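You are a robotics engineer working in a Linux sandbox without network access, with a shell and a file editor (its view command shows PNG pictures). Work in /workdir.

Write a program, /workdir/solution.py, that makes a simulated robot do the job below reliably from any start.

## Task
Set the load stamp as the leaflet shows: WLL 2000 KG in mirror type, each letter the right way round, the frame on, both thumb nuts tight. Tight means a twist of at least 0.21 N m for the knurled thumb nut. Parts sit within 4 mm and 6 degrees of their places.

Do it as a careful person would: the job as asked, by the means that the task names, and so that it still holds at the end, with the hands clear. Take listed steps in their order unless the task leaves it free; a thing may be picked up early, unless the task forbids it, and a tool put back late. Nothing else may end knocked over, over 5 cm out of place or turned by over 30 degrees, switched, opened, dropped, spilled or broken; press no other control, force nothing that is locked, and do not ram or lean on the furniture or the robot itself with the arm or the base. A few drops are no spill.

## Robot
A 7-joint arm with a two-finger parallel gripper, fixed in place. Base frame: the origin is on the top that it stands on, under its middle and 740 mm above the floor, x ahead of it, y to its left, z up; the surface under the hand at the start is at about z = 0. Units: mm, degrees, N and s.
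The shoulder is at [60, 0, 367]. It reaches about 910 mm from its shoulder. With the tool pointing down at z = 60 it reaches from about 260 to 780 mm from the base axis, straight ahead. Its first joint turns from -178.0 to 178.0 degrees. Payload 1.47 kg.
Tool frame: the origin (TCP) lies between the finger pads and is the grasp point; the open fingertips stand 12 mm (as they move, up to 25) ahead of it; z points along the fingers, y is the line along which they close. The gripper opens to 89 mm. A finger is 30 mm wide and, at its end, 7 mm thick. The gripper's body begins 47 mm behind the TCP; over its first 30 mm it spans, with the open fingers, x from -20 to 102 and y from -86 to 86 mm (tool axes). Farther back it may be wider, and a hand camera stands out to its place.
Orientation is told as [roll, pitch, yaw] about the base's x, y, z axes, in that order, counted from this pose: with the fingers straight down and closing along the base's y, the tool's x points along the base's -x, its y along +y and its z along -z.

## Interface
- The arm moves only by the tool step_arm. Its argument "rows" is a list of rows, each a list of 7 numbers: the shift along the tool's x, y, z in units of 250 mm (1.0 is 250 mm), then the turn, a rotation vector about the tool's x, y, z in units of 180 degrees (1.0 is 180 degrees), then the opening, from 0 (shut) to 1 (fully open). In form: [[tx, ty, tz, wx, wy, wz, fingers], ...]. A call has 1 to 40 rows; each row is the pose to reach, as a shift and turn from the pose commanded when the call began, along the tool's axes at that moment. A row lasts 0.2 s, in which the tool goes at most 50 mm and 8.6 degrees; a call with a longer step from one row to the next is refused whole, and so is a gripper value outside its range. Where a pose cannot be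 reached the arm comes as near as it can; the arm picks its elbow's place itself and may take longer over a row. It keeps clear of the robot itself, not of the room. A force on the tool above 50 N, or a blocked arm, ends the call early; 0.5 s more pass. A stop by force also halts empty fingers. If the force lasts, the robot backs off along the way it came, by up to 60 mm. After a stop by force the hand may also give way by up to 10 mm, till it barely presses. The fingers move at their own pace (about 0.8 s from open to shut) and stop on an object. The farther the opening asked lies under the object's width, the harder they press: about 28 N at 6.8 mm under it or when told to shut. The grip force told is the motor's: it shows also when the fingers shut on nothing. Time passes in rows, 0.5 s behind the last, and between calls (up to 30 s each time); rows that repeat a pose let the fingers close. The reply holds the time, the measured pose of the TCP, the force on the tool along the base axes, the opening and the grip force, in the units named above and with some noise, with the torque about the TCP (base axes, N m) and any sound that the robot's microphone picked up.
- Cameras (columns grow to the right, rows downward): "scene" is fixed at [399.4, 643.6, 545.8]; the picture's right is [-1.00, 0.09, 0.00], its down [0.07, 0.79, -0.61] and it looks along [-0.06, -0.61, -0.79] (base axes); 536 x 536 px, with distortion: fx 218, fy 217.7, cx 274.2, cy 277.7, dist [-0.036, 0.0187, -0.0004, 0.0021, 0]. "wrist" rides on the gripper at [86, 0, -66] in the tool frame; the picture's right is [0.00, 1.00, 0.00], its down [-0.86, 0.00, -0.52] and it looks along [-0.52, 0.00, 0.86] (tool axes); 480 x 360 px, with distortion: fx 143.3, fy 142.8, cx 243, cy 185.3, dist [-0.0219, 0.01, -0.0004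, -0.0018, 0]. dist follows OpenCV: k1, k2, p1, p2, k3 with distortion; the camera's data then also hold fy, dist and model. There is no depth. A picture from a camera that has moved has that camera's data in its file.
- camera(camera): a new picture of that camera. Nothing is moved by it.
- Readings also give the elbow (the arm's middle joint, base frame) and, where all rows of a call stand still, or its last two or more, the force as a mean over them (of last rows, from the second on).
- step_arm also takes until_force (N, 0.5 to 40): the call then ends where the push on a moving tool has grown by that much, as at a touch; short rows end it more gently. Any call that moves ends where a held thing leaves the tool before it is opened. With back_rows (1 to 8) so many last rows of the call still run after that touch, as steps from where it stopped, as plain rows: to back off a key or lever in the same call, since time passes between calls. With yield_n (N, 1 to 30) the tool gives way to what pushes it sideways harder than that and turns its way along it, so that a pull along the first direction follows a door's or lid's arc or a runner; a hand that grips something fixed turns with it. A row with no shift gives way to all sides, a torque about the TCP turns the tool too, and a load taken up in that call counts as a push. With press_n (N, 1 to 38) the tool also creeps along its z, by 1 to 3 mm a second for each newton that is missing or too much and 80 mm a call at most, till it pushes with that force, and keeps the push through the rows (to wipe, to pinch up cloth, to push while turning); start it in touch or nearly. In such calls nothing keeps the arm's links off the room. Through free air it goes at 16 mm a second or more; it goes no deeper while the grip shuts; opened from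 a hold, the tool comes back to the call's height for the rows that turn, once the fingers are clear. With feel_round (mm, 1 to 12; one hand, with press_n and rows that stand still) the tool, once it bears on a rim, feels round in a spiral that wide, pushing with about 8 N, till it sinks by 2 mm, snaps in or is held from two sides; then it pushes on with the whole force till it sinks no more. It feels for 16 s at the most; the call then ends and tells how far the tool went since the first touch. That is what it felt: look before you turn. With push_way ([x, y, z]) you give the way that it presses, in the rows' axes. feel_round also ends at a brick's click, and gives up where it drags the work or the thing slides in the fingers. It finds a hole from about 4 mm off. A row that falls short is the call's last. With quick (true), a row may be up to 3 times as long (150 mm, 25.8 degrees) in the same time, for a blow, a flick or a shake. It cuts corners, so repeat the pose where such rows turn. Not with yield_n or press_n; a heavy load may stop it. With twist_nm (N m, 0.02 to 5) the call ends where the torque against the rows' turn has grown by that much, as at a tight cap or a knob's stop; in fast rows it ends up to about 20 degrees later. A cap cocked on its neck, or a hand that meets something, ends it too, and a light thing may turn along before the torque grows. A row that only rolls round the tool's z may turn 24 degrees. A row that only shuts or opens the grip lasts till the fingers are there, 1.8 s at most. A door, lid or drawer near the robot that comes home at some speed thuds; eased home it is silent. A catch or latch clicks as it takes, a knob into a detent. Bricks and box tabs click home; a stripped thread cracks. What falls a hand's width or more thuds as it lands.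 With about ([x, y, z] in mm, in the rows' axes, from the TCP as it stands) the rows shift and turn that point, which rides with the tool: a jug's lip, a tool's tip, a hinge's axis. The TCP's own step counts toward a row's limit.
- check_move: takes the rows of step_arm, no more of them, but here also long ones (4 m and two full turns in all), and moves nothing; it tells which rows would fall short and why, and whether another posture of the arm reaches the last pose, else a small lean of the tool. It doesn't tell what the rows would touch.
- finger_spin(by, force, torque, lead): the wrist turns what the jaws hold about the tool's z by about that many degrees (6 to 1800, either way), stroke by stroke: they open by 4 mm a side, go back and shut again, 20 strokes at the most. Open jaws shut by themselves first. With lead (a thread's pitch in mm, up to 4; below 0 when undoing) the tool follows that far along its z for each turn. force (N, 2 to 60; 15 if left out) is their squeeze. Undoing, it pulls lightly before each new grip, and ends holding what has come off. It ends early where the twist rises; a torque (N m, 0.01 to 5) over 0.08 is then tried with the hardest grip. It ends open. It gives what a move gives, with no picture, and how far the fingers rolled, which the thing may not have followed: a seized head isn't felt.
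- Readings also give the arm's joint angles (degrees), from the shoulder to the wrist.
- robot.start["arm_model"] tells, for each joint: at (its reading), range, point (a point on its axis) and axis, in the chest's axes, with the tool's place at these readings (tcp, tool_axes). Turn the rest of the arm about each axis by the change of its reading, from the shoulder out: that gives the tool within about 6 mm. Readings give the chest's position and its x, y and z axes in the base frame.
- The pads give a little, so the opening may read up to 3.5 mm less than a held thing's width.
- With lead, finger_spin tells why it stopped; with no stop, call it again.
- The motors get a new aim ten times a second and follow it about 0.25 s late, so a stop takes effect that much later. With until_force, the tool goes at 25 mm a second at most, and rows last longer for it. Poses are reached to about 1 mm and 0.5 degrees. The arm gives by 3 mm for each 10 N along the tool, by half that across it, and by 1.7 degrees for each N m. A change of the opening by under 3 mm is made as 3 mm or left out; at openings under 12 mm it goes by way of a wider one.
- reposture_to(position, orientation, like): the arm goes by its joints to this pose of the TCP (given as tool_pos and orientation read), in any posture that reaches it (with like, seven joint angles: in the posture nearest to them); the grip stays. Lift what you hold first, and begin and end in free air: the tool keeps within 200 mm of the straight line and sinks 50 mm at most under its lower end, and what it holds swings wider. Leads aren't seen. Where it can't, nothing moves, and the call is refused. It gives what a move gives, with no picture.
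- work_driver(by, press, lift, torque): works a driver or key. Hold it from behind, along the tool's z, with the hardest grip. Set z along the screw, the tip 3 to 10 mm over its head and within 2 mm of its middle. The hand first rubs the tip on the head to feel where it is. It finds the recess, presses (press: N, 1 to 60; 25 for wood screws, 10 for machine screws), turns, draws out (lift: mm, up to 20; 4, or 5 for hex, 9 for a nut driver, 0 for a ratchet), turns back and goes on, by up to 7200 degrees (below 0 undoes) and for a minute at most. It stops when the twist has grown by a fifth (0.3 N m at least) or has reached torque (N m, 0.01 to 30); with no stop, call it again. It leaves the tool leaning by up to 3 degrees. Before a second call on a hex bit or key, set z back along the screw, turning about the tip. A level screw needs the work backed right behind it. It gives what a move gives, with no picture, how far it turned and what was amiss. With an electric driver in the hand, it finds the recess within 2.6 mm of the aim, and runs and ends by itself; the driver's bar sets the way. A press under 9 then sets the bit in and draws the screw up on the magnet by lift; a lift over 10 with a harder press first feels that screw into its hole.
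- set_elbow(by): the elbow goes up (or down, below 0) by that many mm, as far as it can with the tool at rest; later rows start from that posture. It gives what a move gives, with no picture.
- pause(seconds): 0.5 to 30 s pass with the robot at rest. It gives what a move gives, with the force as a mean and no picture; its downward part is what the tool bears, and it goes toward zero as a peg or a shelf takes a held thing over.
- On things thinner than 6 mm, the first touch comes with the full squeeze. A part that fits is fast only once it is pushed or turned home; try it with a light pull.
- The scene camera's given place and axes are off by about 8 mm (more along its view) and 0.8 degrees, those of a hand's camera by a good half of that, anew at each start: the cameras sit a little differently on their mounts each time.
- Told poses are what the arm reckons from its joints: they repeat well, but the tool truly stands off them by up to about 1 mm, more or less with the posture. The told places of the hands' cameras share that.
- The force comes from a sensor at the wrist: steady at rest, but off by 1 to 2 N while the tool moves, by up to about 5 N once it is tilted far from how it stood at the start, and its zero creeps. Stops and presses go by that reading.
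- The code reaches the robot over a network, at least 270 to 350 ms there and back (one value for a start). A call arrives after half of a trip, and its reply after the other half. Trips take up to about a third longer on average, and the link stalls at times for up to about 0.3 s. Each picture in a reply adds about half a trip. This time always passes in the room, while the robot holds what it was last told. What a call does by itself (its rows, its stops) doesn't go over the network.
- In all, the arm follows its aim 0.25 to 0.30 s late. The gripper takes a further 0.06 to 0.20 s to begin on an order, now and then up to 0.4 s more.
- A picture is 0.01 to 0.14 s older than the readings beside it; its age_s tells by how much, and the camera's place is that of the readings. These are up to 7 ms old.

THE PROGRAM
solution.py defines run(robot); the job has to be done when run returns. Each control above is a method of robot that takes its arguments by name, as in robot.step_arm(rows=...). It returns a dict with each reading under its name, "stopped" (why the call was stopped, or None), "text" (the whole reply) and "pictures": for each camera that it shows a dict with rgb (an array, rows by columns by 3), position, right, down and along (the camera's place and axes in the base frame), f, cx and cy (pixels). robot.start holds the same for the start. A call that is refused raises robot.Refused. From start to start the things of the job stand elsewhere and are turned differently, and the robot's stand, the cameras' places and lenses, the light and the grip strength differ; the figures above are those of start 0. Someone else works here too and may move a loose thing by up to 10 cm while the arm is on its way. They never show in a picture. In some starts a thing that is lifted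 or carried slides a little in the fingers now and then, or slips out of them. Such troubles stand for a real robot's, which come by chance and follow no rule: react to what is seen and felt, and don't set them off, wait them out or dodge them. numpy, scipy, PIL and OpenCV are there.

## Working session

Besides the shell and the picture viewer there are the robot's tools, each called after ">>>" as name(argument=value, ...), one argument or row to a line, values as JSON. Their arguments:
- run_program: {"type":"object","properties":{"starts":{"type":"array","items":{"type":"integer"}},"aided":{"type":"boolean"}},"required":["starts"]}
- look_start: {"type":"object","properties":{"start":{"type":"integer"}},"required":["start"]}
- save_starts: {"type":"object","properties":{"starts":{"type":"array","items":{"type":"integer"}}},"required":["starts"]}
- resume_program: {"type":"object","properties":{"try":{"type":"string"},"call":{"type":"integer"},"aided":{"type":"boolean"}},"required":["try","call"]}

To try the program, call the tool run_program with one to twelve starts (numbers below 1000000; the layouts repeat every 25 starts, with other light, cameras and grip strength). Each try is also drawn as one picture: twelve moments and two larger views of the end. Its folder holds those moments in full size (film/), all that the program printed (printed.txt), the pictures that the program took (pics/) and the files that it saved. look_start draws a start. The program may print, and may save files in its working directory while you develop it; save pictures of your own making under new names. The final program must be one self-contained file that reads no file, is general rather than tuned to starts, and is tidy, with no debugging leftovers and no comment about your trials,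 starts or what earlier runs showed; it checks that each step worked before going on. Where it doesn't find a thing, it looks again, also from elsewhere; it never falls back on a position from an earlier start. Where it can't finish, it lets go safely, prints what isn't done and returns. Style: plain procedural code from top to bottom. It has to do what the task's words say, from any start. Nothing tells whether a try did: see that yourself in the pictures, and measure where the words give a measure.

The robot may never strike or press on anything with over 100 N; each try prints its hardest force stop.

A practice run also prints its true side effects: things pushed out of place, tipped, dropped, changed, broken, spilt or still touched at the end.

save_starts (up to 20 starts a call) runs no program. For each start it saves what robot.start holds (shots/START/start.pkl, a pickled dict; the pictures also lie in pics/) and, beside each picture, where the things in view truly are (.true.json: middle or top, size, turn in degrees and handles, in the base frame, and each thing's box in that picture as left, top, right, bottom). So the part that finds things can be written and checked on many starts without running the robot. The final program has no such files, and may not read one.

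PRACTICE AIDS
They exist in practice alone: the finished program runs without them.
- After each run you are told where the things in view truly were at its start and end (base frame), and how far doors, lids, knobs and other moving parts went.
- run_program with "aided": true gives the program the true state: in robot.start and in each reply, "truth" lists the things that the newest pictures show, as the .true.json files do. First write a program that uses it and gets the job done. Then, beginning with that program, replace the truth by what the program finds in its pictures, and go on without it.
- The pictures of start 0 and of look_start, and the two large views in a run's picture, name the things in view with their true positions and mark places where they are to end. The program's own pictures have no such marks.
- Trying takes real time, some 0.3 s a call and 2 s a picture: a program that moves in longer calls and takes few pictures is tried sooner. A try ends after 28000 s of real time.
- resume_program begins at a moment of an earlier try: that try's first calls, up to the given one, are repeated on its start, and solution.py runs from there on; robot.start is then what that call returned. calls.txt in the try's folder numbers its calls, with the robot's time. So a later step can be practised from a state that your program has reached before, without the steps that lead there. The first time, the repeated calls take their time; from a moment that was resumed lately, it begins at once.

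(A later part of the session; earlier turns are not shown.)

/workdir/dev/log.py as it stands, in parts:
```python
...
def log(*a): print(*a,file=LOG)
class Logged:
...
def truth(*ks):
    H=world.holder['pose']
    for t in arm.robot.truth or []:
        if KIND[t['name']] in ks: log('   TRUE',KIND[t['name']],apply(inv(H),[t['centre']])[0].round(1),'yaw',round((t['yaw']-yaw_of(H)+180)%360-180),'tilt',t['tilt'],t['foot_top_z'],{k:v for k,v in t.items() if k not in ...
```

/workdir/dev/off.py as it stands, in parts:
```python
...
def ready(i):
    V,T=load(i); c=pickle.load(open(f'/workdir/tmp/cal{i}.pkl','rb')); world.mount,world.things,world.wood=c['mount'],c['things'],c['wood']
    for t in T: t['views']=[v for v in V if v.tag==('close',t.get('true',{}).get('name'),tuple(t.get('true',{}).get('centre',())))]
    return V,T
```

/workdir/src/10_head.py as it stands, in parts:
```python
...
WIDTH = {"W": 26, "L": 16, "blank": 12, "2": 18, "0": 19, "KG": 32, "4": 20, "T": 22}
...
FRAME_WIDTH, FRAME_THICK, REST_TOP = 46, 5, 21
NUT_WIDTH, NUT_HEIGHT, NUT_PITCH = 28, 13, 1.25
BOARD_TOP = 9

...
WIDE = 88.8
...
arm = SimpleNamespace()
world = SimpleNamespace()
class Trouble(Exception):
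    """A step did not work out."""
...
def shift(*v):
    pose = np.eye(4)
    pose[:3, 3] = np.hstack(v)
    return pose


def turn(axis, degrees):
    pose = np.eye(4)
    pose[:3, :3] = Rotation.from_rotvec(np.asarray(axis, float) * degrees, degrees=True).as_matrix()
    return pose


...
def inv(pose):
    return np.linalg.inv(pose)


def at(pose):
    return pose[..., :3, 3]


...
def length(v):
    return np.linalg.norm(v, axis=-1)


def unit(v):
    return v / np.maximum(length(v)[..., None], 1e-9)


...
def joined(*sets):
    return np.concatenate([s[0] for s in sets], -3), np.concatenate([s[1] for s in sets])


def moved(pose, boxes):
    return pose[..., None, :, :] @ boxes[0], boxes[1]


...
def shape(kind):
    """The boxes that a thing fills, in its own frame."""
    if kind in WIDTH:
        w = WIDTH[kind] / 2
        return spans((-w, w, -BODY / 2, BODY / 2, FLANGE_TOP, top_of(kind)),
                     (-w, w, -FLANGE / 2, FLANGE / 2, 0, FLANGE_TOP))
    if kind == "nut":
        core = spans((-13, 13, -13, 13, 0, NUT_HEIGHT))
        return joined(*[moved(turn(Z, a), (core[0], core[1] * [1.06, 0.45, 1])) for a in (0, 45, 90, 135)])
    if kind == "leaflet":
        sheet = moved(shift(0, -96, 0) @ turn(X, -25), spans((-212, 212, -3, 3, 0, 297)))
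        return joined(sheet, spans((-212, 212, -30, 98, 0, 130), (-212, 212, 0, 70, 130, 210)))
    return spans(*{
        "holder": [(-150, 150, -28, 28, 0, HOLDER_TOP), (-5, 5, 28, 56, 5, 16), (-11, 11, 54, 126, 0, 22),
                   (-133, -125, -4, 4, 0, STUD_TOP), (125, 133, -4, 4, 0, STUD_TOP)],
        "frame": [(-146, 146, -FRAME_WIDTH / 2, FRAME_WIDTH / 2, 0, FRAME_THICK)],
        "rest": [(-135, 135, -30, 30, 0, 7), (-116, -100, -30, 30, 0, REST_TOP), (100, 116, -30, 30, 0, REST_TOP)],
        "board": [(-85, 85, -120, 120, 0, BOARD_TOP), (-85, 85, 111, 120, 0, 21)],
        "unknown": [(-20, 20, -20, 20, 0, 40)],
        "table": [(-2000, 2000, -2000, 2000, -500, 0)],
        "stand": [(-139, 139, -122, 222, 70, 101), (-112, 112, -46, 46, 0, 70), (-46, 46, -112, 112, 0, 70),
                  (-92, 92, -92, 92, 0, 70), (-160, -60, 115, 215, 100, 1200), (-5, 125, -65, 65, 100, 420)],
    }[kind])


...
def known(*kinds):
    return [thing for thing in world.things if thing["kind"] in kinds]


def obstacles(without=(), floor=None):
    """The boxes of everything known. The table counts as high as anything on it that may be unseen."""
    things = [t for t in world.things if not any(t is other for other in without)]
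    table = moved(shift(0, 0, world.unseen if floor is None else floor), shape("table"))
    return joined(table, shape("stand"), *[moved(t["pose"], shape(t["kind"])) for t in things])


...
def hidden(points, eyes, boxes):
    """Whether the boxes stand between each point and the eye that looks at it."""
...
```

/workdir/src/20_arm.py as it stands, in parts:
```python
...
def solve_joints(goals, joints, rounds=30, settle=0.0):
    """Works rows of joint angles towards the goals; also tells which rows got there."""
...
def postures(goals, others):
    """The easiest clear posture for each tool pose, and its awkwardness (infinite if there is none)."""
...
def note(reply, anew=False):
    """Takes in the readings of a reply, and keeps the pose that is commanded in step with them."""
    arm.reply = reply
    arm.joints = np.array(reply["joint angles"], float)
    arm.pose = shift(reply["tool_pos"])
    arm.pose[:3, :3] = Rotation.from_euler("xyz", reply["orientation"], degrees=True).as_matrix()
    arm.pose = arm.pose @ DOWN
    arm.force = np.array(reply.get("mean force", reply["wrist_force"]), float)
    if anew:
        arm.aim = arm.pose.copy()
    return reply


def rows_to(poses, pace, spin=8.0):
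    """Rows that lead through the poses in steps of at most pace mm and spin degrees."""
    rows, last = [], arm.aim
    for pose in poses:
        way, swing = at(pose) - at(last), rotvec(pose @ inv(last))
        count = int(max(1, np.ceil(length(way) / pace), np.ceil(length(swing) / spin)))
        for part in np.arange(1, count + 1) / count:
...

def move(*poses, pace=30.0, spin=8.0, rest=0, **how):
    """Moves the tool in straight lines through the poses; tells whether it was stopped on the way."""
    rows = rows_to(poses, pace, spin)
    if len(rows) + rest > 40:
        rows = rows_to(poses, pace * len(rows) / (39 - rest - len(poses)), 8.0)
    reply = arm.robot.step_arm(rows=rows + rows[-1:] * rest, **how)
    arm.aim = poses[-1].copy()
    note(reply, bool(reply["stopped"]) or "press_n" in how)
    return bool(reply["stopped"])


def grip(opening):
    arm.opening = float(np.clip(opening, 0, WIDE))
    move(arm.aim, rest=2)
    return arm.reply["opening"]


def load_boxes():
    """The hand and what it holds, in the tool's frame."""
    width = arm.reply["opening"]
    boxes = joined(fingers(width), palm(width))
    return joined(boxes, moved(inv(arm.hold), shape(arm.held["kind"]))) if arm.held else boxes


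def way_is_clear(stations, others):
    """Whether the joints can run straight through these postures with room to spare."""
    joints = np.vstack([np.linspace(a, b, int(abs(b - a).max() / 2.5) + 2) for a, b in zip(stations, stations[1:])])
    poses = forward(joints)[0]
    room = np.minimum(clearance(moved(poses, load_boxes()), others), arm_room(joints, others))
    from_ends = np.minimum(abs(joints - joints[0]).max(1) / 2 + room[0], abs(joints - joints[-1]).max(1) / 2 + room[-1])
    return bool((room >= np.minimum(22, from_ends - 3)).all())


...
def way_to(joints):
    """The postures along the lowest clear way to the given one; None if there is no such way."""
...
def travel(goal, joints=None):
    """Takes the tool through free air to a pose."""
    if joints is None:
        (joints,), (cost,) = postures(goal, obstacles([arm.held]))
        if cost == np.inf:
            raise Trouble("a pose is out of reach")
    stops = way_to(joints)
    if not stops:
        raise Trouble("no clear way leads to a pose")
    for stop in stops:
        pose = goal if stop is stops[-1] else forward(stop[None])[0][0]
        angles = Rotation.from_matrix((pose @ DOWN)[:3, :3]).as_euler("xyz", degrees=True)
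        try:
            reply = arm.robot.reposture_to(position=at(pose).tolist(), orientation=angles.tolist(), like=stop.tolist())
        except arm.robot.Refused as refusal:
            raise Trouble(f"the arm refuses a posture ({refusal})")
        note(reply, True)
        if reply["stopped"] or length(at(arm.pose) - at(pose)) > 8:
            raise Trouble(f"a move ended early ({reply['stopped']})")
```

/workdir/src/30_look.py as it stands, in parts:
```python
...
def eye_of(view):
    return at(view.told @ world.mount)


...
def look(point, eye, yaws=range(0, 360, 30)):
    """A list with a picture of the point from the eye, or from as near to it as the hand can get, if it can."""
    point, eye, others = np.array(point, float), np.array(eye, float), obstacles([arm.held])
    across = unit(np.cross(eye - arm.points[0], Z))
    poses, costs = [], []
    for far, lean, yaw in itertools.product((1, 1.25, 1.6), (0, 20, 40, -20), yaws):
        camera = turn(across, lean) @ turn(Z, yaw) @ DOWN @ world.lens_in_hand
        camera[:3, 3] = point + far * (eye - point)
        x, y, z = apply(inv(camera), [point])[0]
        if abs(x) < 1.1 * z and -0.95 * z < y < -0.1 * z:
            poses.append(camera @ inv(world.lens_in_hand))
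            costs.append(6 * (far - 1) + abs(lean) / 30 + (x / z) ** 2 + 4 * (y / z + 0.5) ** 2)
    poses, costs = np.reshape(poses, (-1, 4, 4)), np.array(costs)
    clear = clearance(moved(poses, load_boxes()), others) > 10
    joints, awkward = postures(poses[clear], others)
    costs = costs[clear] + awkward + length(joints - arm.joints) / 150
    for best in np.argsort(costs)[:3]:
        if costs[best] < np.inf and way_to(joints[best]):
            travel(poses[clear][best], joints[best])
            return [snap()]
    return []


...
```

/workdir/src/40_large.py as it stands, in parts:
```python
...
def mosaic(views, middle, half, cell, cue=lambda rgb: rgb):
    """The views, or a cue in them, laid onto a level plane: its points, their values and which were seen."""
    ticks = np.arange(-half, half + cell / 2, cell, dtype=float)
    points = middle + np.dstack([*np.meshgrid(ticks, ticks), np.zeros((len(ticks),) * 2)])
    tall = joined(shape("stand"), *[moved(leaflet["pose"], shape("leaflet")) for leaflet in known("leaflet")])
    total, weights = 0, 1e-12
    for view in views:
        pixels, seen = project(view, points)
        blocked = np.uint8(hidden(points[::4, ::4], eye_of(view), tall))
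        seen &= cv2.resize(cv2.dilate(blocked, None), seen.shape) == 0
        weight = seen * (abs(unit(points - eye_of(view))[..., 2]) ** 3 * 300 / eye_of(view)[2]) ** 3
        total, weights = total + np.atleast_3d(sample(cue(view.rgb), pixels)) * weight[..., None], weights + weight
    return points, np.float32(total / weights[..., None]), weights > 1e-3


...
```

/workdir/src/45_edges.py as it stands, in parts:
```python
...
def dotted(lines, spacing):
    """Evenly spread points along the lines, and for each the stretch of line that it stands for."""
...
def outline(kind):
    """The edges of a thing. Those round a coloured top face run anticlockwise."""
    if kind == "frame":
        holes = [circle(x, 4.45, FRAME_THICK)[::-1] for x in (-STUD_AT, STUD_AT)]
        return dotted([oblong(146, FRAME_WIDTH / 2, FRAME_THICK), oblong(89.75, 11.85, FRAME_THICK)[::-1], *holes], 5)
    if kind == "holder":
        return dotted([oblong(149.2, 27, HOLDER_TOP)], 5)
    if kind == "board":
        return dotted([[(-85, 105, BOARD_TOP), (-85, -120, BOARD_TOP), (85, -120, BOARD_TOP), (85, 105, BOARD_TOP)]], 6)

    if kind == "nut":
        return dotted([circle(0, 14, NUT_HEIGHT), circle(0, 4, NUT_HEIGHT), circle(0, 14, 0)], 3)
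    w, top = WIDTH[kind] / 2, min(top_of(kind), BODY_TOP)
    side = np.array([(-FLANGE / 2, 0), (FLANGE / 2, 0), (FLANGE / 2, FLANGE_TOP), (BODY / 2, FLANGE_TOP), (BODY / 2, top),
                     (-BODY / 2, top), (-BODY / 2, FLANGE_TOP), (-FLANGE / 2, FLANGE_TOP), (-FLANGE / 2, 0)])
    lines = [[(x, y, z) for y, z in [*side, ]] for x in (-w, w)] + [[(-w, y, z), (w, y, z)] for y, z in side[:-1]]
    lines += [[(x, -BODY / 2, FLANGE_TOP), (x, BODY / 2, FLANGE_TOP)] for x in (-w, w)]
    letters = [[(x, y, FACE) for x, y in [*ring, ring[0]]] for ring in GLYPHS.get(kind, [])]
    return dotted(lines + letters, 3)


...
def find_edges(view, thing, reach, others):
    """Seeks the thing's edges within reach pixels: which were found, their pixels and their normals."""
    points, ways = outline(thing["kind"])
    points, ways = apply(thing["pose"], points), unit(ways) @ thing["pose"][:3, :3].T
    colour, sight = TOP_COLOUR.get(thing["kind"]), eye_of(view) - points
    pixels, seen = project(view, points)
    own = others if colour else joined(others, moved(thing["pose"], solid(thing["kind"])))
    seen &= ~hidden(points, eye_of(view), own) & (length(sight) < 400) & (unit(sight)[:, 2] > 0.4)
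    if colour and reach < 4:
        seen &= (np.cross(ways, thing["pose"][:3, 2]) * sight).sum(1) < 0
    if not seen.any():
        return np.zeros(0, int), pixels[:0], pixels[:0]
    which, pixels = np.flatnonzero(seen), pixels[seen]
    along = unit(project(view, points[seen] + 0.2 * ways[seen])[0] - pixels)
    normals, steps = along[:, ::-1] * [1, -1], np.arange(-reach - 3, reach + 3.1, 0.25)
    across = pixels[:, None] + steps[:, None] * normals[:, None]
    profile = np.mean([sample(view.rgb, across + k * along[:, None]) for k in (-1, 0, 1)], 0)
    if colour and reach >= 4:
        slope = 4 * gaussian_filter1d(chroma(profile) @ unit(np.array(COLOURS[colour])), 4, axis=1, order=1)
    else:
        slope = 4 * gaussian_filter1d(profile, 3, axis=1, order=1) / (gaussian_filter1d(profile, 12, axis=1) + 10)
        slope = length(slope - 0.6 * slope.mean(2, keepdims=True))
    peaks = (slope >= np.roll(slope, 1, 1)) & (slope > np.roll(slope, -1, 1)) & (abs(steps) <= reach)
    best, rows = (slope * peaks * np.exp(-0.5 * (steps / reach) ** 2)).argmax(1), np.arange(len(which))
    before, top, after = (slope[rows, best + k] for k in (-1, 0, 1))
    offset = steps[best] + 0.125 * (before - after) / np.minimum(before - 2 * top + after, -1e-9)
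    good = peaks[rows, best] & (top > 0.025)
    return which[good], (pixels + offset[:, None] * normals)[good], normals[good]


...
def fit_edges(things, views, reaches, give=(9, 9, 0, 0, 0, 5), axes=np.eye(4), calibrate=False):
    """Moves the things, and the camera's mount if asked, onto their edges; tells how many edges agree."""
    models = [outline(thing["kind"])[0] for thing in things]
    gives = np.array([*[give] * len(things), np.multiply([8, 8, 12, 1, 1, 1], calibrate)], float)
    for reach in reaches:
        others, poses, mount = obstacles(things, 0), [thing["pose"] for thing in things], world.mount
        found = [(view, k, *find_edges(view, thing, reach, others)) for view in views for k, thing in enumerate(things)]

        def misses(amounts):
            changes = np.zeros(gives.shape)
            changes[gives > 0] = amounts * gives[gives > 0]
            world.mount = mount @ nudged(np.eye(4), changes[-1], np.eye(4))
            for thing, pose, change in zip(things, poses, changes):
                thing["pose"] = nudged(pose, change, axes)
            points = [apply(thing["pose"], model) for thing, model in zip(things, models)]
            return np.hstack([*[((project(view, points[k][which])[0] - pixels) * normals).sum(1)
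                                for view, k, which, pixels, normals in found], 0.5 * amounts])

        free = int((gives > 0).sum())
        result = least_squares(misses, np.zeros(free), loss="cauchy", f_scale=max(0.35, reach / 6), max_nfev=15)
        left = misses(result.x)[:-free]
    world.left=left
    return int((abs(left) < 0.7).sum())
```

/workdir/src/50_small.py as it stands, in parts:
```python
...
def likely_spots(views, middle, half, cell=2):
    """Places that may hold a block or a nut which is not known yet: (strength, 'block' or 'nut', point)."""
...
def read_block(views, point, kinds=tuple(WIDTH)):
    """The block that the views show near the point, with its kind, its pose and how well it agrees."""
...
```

View /workdir/tmp/a.png

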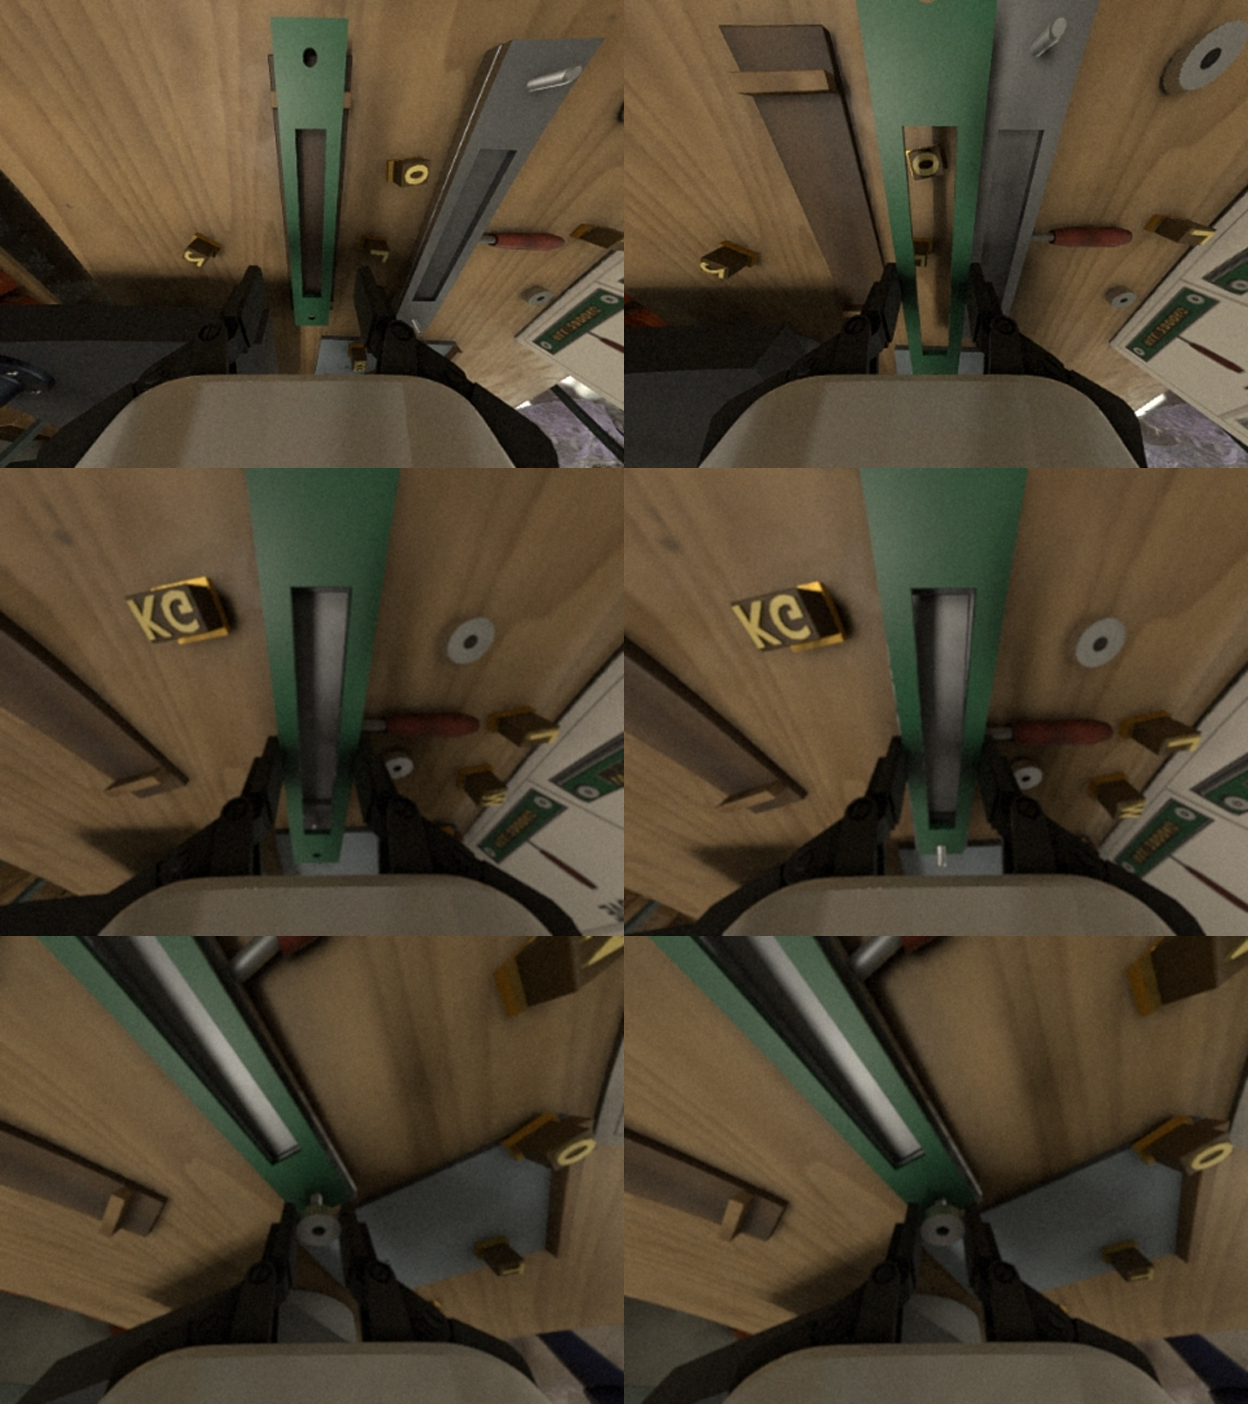

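```bash
cd /workdir
python3 - <<'E'
s=open('src/10_head.py').read()
s=s.replace("NUT_WIDTH, NUT_HEIGHT, NUT_PITCH = 28, 13, 1.25\n","NUT_WIDTH, NUT_HEIGHT, NUT_PITCH, THREAD_TOP, NUT_SEAT = 28, 13, 1.25, 35.3, 27.5\nTIGHT, TIGHTEN_TO = 0.21, 0.35\n")
s=s.replace('''        "unknown": [(-20, 20, -20, 20, 0, 40)],\n''','')
s=s.replace('''def obstacles(without=(), floor=None):''','''def forget(thing):
    world.things = [other for other in world.things if other is not thing]
    world.last_seen = at(thing["pose"])


def tall_boxes():
    return joined(shape("stand"), *[moved(leaflet["pose"], shape("leaflet")) for leaflet in known("leaflet")])


def obstacles(without=(), floor=None):''')
open('src/10_head.py','w').write(s)

s=open('src/40_large.py').read()
s=s.replace('''    tall = joined(shape("stand"), *[moved(leaflet["pose"], shape("leaflet")) for leaflet in known("leaflet")])
    total, weights = 0, 1e-12
''','''    total, weights = 0, 1e-12
''').replace("eye_of(view), tall))","eye_of(view), tall_boxes()))")
open('src/40_large.py','w').write(s)

s=open('src/30_look.py').read()
s=s.replace('''        if abs(x) < 1.1 * z and -0.95 * z < y < -0.1 * z:''','''        if abs(x) < 1.1 * z and -0.95 * z < y < -0.1 * z:''')
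s=s.replace('''    across = unit(np.cross(eye - arm.points[0], Z))
''','''    if hidden(point, eye, tall_boxes()):
        return []
    across = unit(np.cross(eye - arm.points[0], Z))
''')
s+='''

def look_round(point, wanted=3):
    """Close pictures of a point from several sides."""
    outward, views = np.degrees(np.arctan2(*(point - arm.points[0])[1::-1])), []
    for angle, out, up in ((60, 60, 115), (180, 60, 115), (300, 60, 115), (135, 115, 130), (225, 115, 130),
                           (0, 60, 115), (90, 100, 150), (270, 100, 150), (180, 140, 160), (0, 120, 150)):
        if len(views) < wanted:
            views += look(point, point + at(turn(Z, outward + angle) @ shift(out, 0, up)))
    return views
'''
open('src/30_look.py','w').write(s)

s=open('src/45_edges.py').read()
s=s.replace('''        seen &= (np.cross(ways, thing["pose"][:3, 2]) * sight).sum(1) < 0
''','''        seen &= (np.cross(ways, thing["pose"][:3, 2]) * unit(sight)).sum(1) < 0.15 * (thing["kind"] == "frame")
''').replace("    world.left=left\n","")
s=s.replace('''
    if kind == "nut":
        return dotted([circle''','''    if kind == "nut":
        return dotted([circle''').replace("for y, z in [*side, ]]","for y, z in side]")
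open('src/45_edges.py','w').write(s)

s=open('src/20_arm.py').read()
s=s.replace('''    if anew:
        arm.aim = arm.pose.copy()
    return reply
''','''    if anew:
        arm.aim = arm.pose.copy()
    if arm.held:
        arm.held["pose"] = arm.pose @ inv(arm.hold)
    return reply


def check_hold():
    if arm.held and abs(arm.reply["opening"] - arm.width) > 4:
        raise Trouble(f"the {arm.held['kind']} has slipped in the fingers")
''')
a=s.index("def move("); b=s.index("def load_boxes")
s=s[:a]+'''def move(*poses, pace=30.0, spin=8.0, rest=0, **how):
    """Moves the tool in straight lines through the poses; tells whether a touch or twist, if asked for, ended it."""
    rows = rows_to(poses, pace, spin)
    if len(rows) + rest > 40:
        rows = rows_to(poses, pace * len(rows) / (39 - rest - len(poses)), 8.0)
    reply = arm.robot.step_arm(rows=rows + rows[-1:] * rest, **how)
    arm.aim = poses[-1].copy()
    short = length(at(arm.aim) - reply["tool_pos"]) > 6
    note(reply, bool(reply["stopped"]) or "press_n" in how or short)
    check_hold()
    if (reply["stopped"] and not how) or (short and not reply["stopped"] and "press_n" not in how):
        raise Trouble(f"a move ended early ({reply['stopped']})")
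    return bool(reply["stopped"])


def touch(goal, force, expected, pace=2.0):
    """Moves slowly towards a pose till something resists, and tries again if that is farther off than expected."""
    for _ in range(2):
        if not move(goal, pace=pace, until_force=force) or length(at(goal) - at(arm.pose)) < expected:
            break
    return length(at(goal) - at(arm.pose))


def grip(opening):
    arm.opening = float(np.clip(opening, 0, WIDE))
    move(arm.aim, rest=2)
    return arm.reply["opening"]


'''+s[b:]
s=s.replace('''    return bool((room >= np.minimum(22, from_ends - 3)).all())''','''    return bool(room[-1] > 0 and (room >= np.minimum(22, from_ends - 3)).all())''')
s=s.replace('''    """Takes the tool through free air to a pose."""
    if joints is None:
        (joints,), (cost,) = postures(goal, obstacles([arm.held]))
        if cost == np.inf:
            raise Trouble("a pose is out of reach")
    stops = way_to(joints)
''','''    """Takes the tool through free air to a pose, in a posture like the given one."""
    if joints is None:
        joints = postures(goal, obstacles([arm.held]))[0][0]
    (joints,), (reached,) = solve_joints(goal[None], joints[None], 15)
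    stops = reached and way_to(joints)
''')
s=s.replace('''        note(reply, True)
        if reply["stopped"] or''','''        note(reply, True)
        check_hold()
        if reply["stopped"] or''')
open('src/20_arm.py','w').write(s)
E
cat > tmp/f1.py <<'E'
exec(open('dev/off.py').read())
rng=np.random.default_rng(0)
for i in [int(a) for a in sys.argv[1:]]:
    V,T=ready(i); out=[]; o2=[]; o3=[]; o4=[]
    B=[t for t in T if t['kind'] in WIDTH]
    for t in T:
        if not t['views']: continue
        c=np.array([*t['true']['centre'][:2],14.]); sort='nut' if t['kind']=='nut' else 'block'
        S=[s for s in likely_spots(t['views'],c+[9,-8,0],44) if s[1]==sort]
        S=sorted(S,key=lambda s:length(s[2][:2]-c[:2]))
        out.append((t['kind'],round(S[0][0],1),round(length(S[0][2][:2]-c[:2]))) if S else (t['kind'],None))
        if sort=='nut':
            n=dict(kind='nut',pose=shift(S[0][2][:2],0)); o2.append((fit_edges([n],t['views'],(6,3,1.5),(8,8,0,0,0,0)),round(length(at(n['pose'])[:2]-c[:2]),1)))
            n=dict(kind='nut',pose=shift(c[:2]+[40,10],0)); o2.append(('off',fit_edges([n],t['views'],(6,3,1.5),(8,8,0,0,0,0))))
        elif len(o3)<4:
            p=c+at(turn(Z,rng.uniform(0,360))@shift(45,0,0))
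            if min(length(p[:2]-o['true']['centre'][:2]) for o in B)>40: o3.append(round(read_block(t['views'],p)['score']))
    print(i,out,o2,'empty',o3,flush=True)
E
(python3 tmp/f1.py 16 102 105 106 121 104 107 109 > tmp/oa.txt 2>&1 &  python3 tmp/f1.py 110 111 113 115 117 120 122 123 124 > tmp/ob.txt 2>&1; wait); cat tmp/oa.txt tmp/ob.txt | tr -d "'" 
```

```text
16 [(W, 1.2, 1), (L, 1.2, 2), (L, 1.3, 11), (blank, 0.7, 1), (2, 1.2, 3), (0, 1.2, 2), (0, 1.2, 1), (0, 1.2, 1), (KG, 1.3, 2), (nut, 0.9, 1), (nut, 0.9, 0), (4, 1.1, 2), (T, 1.1, 0)] [(96, np.float64(0.6)), (off, 6), (97, np.float64(0.2)), (off, 8)] empty [-40, -25, -17, -33]
102 [(W, 1.2, 2), (L, 1.1, 2), (L, 1.2, 2), (blank, 0.7, 2), (2, 1.1, 2), (0, 1.2, 2), (0, 1.2, 2), (0, 1.2, 1), (KG, 1.3, 0), (nut, 0.9, 1), (nut, 1.0, 0), (4, 1.2, 2), (T, 1.1, 2)] [(93, np.float64(0.8)), (off, 3), (98, np.float64(0.4)), (off, 2)] empty [-4, -25, -36, -34]
105 [(W, 1.2, 3), (L, 1.2, 2), (L, 1.2, 3), (blank, 0.6, 1), (2, 1.2, 2), (0, 1.2, 2), (0, 1.2, 9), (0, 1.1, 4), (KG, 1.3, 1), (nut, 1.0, 1), (nut, 0.9, 0), (T, 1.2, 1), (4, 1.1, 1)] [(93, np.float64(0.5)), (off, 2), (88, np.float64(0.1)), (off, 1)] empty [-14, 5, -16, -8]
106 [(W, 1.2, 1), (L, 1.1, 4), (L, 1.1, 1), (blank, 1.2, 7), (2, 1.2, 4), (0, 1.0, 11), (0, 1.2, 6), (0, 1.2, 2), (KG, 1.2, 2), (nut, 0.8, 0), (nut, 1.0, 1), (4, 1.1, 2), (T, 1.2, 3)] [(97, np.float64(0.3)), (off, 2), (95, np.float64(0.7)), (off, 1)] empty [-18, -34, -44, 5]
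121 [(W, 1.2, 2), (L, 1.1, 1), (L, 1.1, 11), (blank, 0.9, 1), (2, 1.2, 1), (0, 1.2, 2), (0, 1.2, 9), (0, 1.3, 3), (KG, 0.9, 10), (nut, 1.0, 1), (nut, 1.0, 1), (T, 1.2, 1), (4, 1.2, 1)] [(82, np.float64(0.5)), (off, 2), (71, np.float64(0.8)), (off, 20)] empty [-38, -27, -35, -27]
104 [(W, 1.2, 3), (L, 1.2, 12), (L, 1.1, 2), (blank, 0.6, 2), (2, 1.2, 0), (0, 1.2, 2), (0, 1.2, 4), (0, 1.2, 2), (KG, 1.3, 1), (nut, 1.0, 1), (nut, 1.0, 1), (T, 1.2, 1), (4, 1.1, 2)] [(66, np.float64(0.9)), (off, 10), (98, np.float64(0.9)), (off, 10)] empty [-9, 55, -46, -48]
107 [(W, 1.2, 0), (L, 1.2, 14), (L, 1.2, 1), (blank, 0.6, 2), (2, 1.2, 2), (0, 1.2, 2), (0, 1.3, 15), (0, 1.3, 1), (KG, 1.3, 1), (nut, 1.0, 1), (nut, 0.9, 1), (4, 1.2, 2), (T, 1.2, 2)] [(84, np.float64(1.2)), (off, 20), (66, np.float64(0.7)), (off, 15)] empty [-28, 12, 2, -41]
109 [(W, 1.2, 1), (L, 1.0, 0), (L, 1.2, 3), (blank, 0.7, 1), (2, 1.2, 3), (0, 1.2, 1), (0, 1.2, 13), (0, 1.2, 2), (KG, 1.3, 1), (nut, 1.0, 1), (nut, 1.0, 1), (4, 1.2, 1), (T, 1.2, 1)] [(96, np.float64(0.9)), (off, 0), (96, np.float64(0.8)), (off, 6)] empty [-32, -36, -41, -40]
110 [(W, 1.1, 5), (L, 1.1, 1), (L, 1.1, 4), (blank, 0.7, 1), (2, 1.2, 2), (0, 1.2, 2), (0, 1.2, 2), (0, 1.2, 3), (KG, 1.3, 2), (nut, 1.0, 1), (nut, 1.0, 1), (4, 1.2, 1), (T, 1.2, 2)] [(93, np.float64(1.2)), (off, 0), (85, np.float64(1.2)), (off, 1)] empty [-8, -35, -6, -31]
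111 [(W, 1.2, 2), (L, 1.2, 4), (L, 1.2, 2), (blank, 0.8, 5), (2, 1.0, 4), (0, 1.2, 11), (0, 1.2, 4), (0, 1.2, 2), (KG, 1.2, 2), (nut, 1.0, 1), (nut, 1.0, 2), (4, 1.1, 1), (T, 1.2, 2)] [(69, np.float64(1.6)), (off, 0), (92, np.float64(1.8)), (off, 3)] empty [-30, -29, -32, -39]
113 [(W, 1.2, 4), (L, 1.1, 3), (L, 1.2, 3), (blank, 0.6, 2), (2, 1.2, 0), (0, 1.2, 1), (0, 1.2, 1), (0, 1.2, 1), (KG, 1.3, 2), (nut, 0.9, 0), (nut, 0.9, 1), (T, 1.2, 2), (4, 1.1, 1)] [(55, np.float64(0.4)), (off, 5), (56, np.float64(0.5)), (off, 14)] empty [-18, -34, -25, -43]
115 [(W, 1.2, 9), (L, 1.1, 1), (L, 1.2, 1), (blank, 0.6, 1), (2, 1.1, 2), (0, 1.2, 1), (0, 1.2, 5), (0, 1.2, 0), (KG, 1.3, 1), (nut, 0.9, 1), (nut, 1.0, 0), (4, 1.1, 2), (T, 1.2, 2)] [(98, np.float64(0.8)), (off, 1), (97, np.float64(0.3)), (off, 4)] empty [-30, -49, -31, -37]
117 [(W, 1.2, 3), (L, 1.2, 3), (L, 1.1, 1), (blank, 1.2, 7), (2, 1.2, 3), (0, 1.1, 1), (0, 0.3, 2), (0, 1.2, 2), (KG, 1.2, 6), (nut, 1.0, 1), (nut, 1.0, 1), (4, 1.2, 3), (T, 1.1, 4)] [(49, np.float64(0.2)), (off, 6), (88, np.float64(1.0)), (off, 3)] empty [-25, -31, -35, -10]
120 [(W, 1.1, 1), (L, 1.2, 2), (L, 1.1, 1), (blank, 1.3, 9), (2, 1.2, 11), (0, 1.2, 2), (0, 1.2, 2), (0, 1.2, 2), (KG, 1.2, 2), (nut, 0.9, 1), (nut, 0.9, 0), (4, 1.1, 2), (T, 0.9, 3)] [(94, np.float64(0.7)), (off, 17), (69, np.float64(0.5)), (off, 6)] empty [-13, -40, -27, 32]
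122 [(W, 1.2, 1), (L, 1.1, 3), (L, 0.8, 3), (blank, 0.7, 3), (2, 1.2, 2), (0, 1.2, 1), (0, 1.2, 10), (0, 1.2, 2), (KG, 1.2, 2), (nut, 0.9, 1), (nut, 1.0, 0), (4, 1.1, 2), (T, 1.2, 3)] [(97, np.float64(0.5)), (off, 3), (94, np.float64(0.6)), (off, 1)] empty [-10, -18, -44, -30]
123 [(W, 1.2, 5), (L, 1.2, 3), (L, 1.2, 2), (blank, 1.0, 3), (2, 1.2, 3), (0, 1.2, 2), (0, 1.2, 0), (0, 1.2, 3), (KG, 1.2, 0), (nut, 1.0, 1), (nut, 0.9, 0), (T, 1.1, 6), (4, 1.1, 2)] [(98, np.float64(0.8)), (off, 5), (88, np.float64(0.2)), (off, 0)] empty [-19, -41, -32, 1]
124 [(W, 1.2, 1), (L, 1.2, 1), (L, 1.0, 10), (blank, 0.5, 2), (2, 1.2, 2), (0, 1.2, 2), (0, 1.2, 2), (0, 1.2, 1), (KG, 1.3, 1), (nut, 0.9, 0), (nut, 0.9, 0), (T, 1.2, 2), (4, 1.2, 4)] [(100, np.float64(0.4)), (off, 2), (95, np.float64(0.4)), (off, 6)] empty [-22, -31, -27, -21]
```

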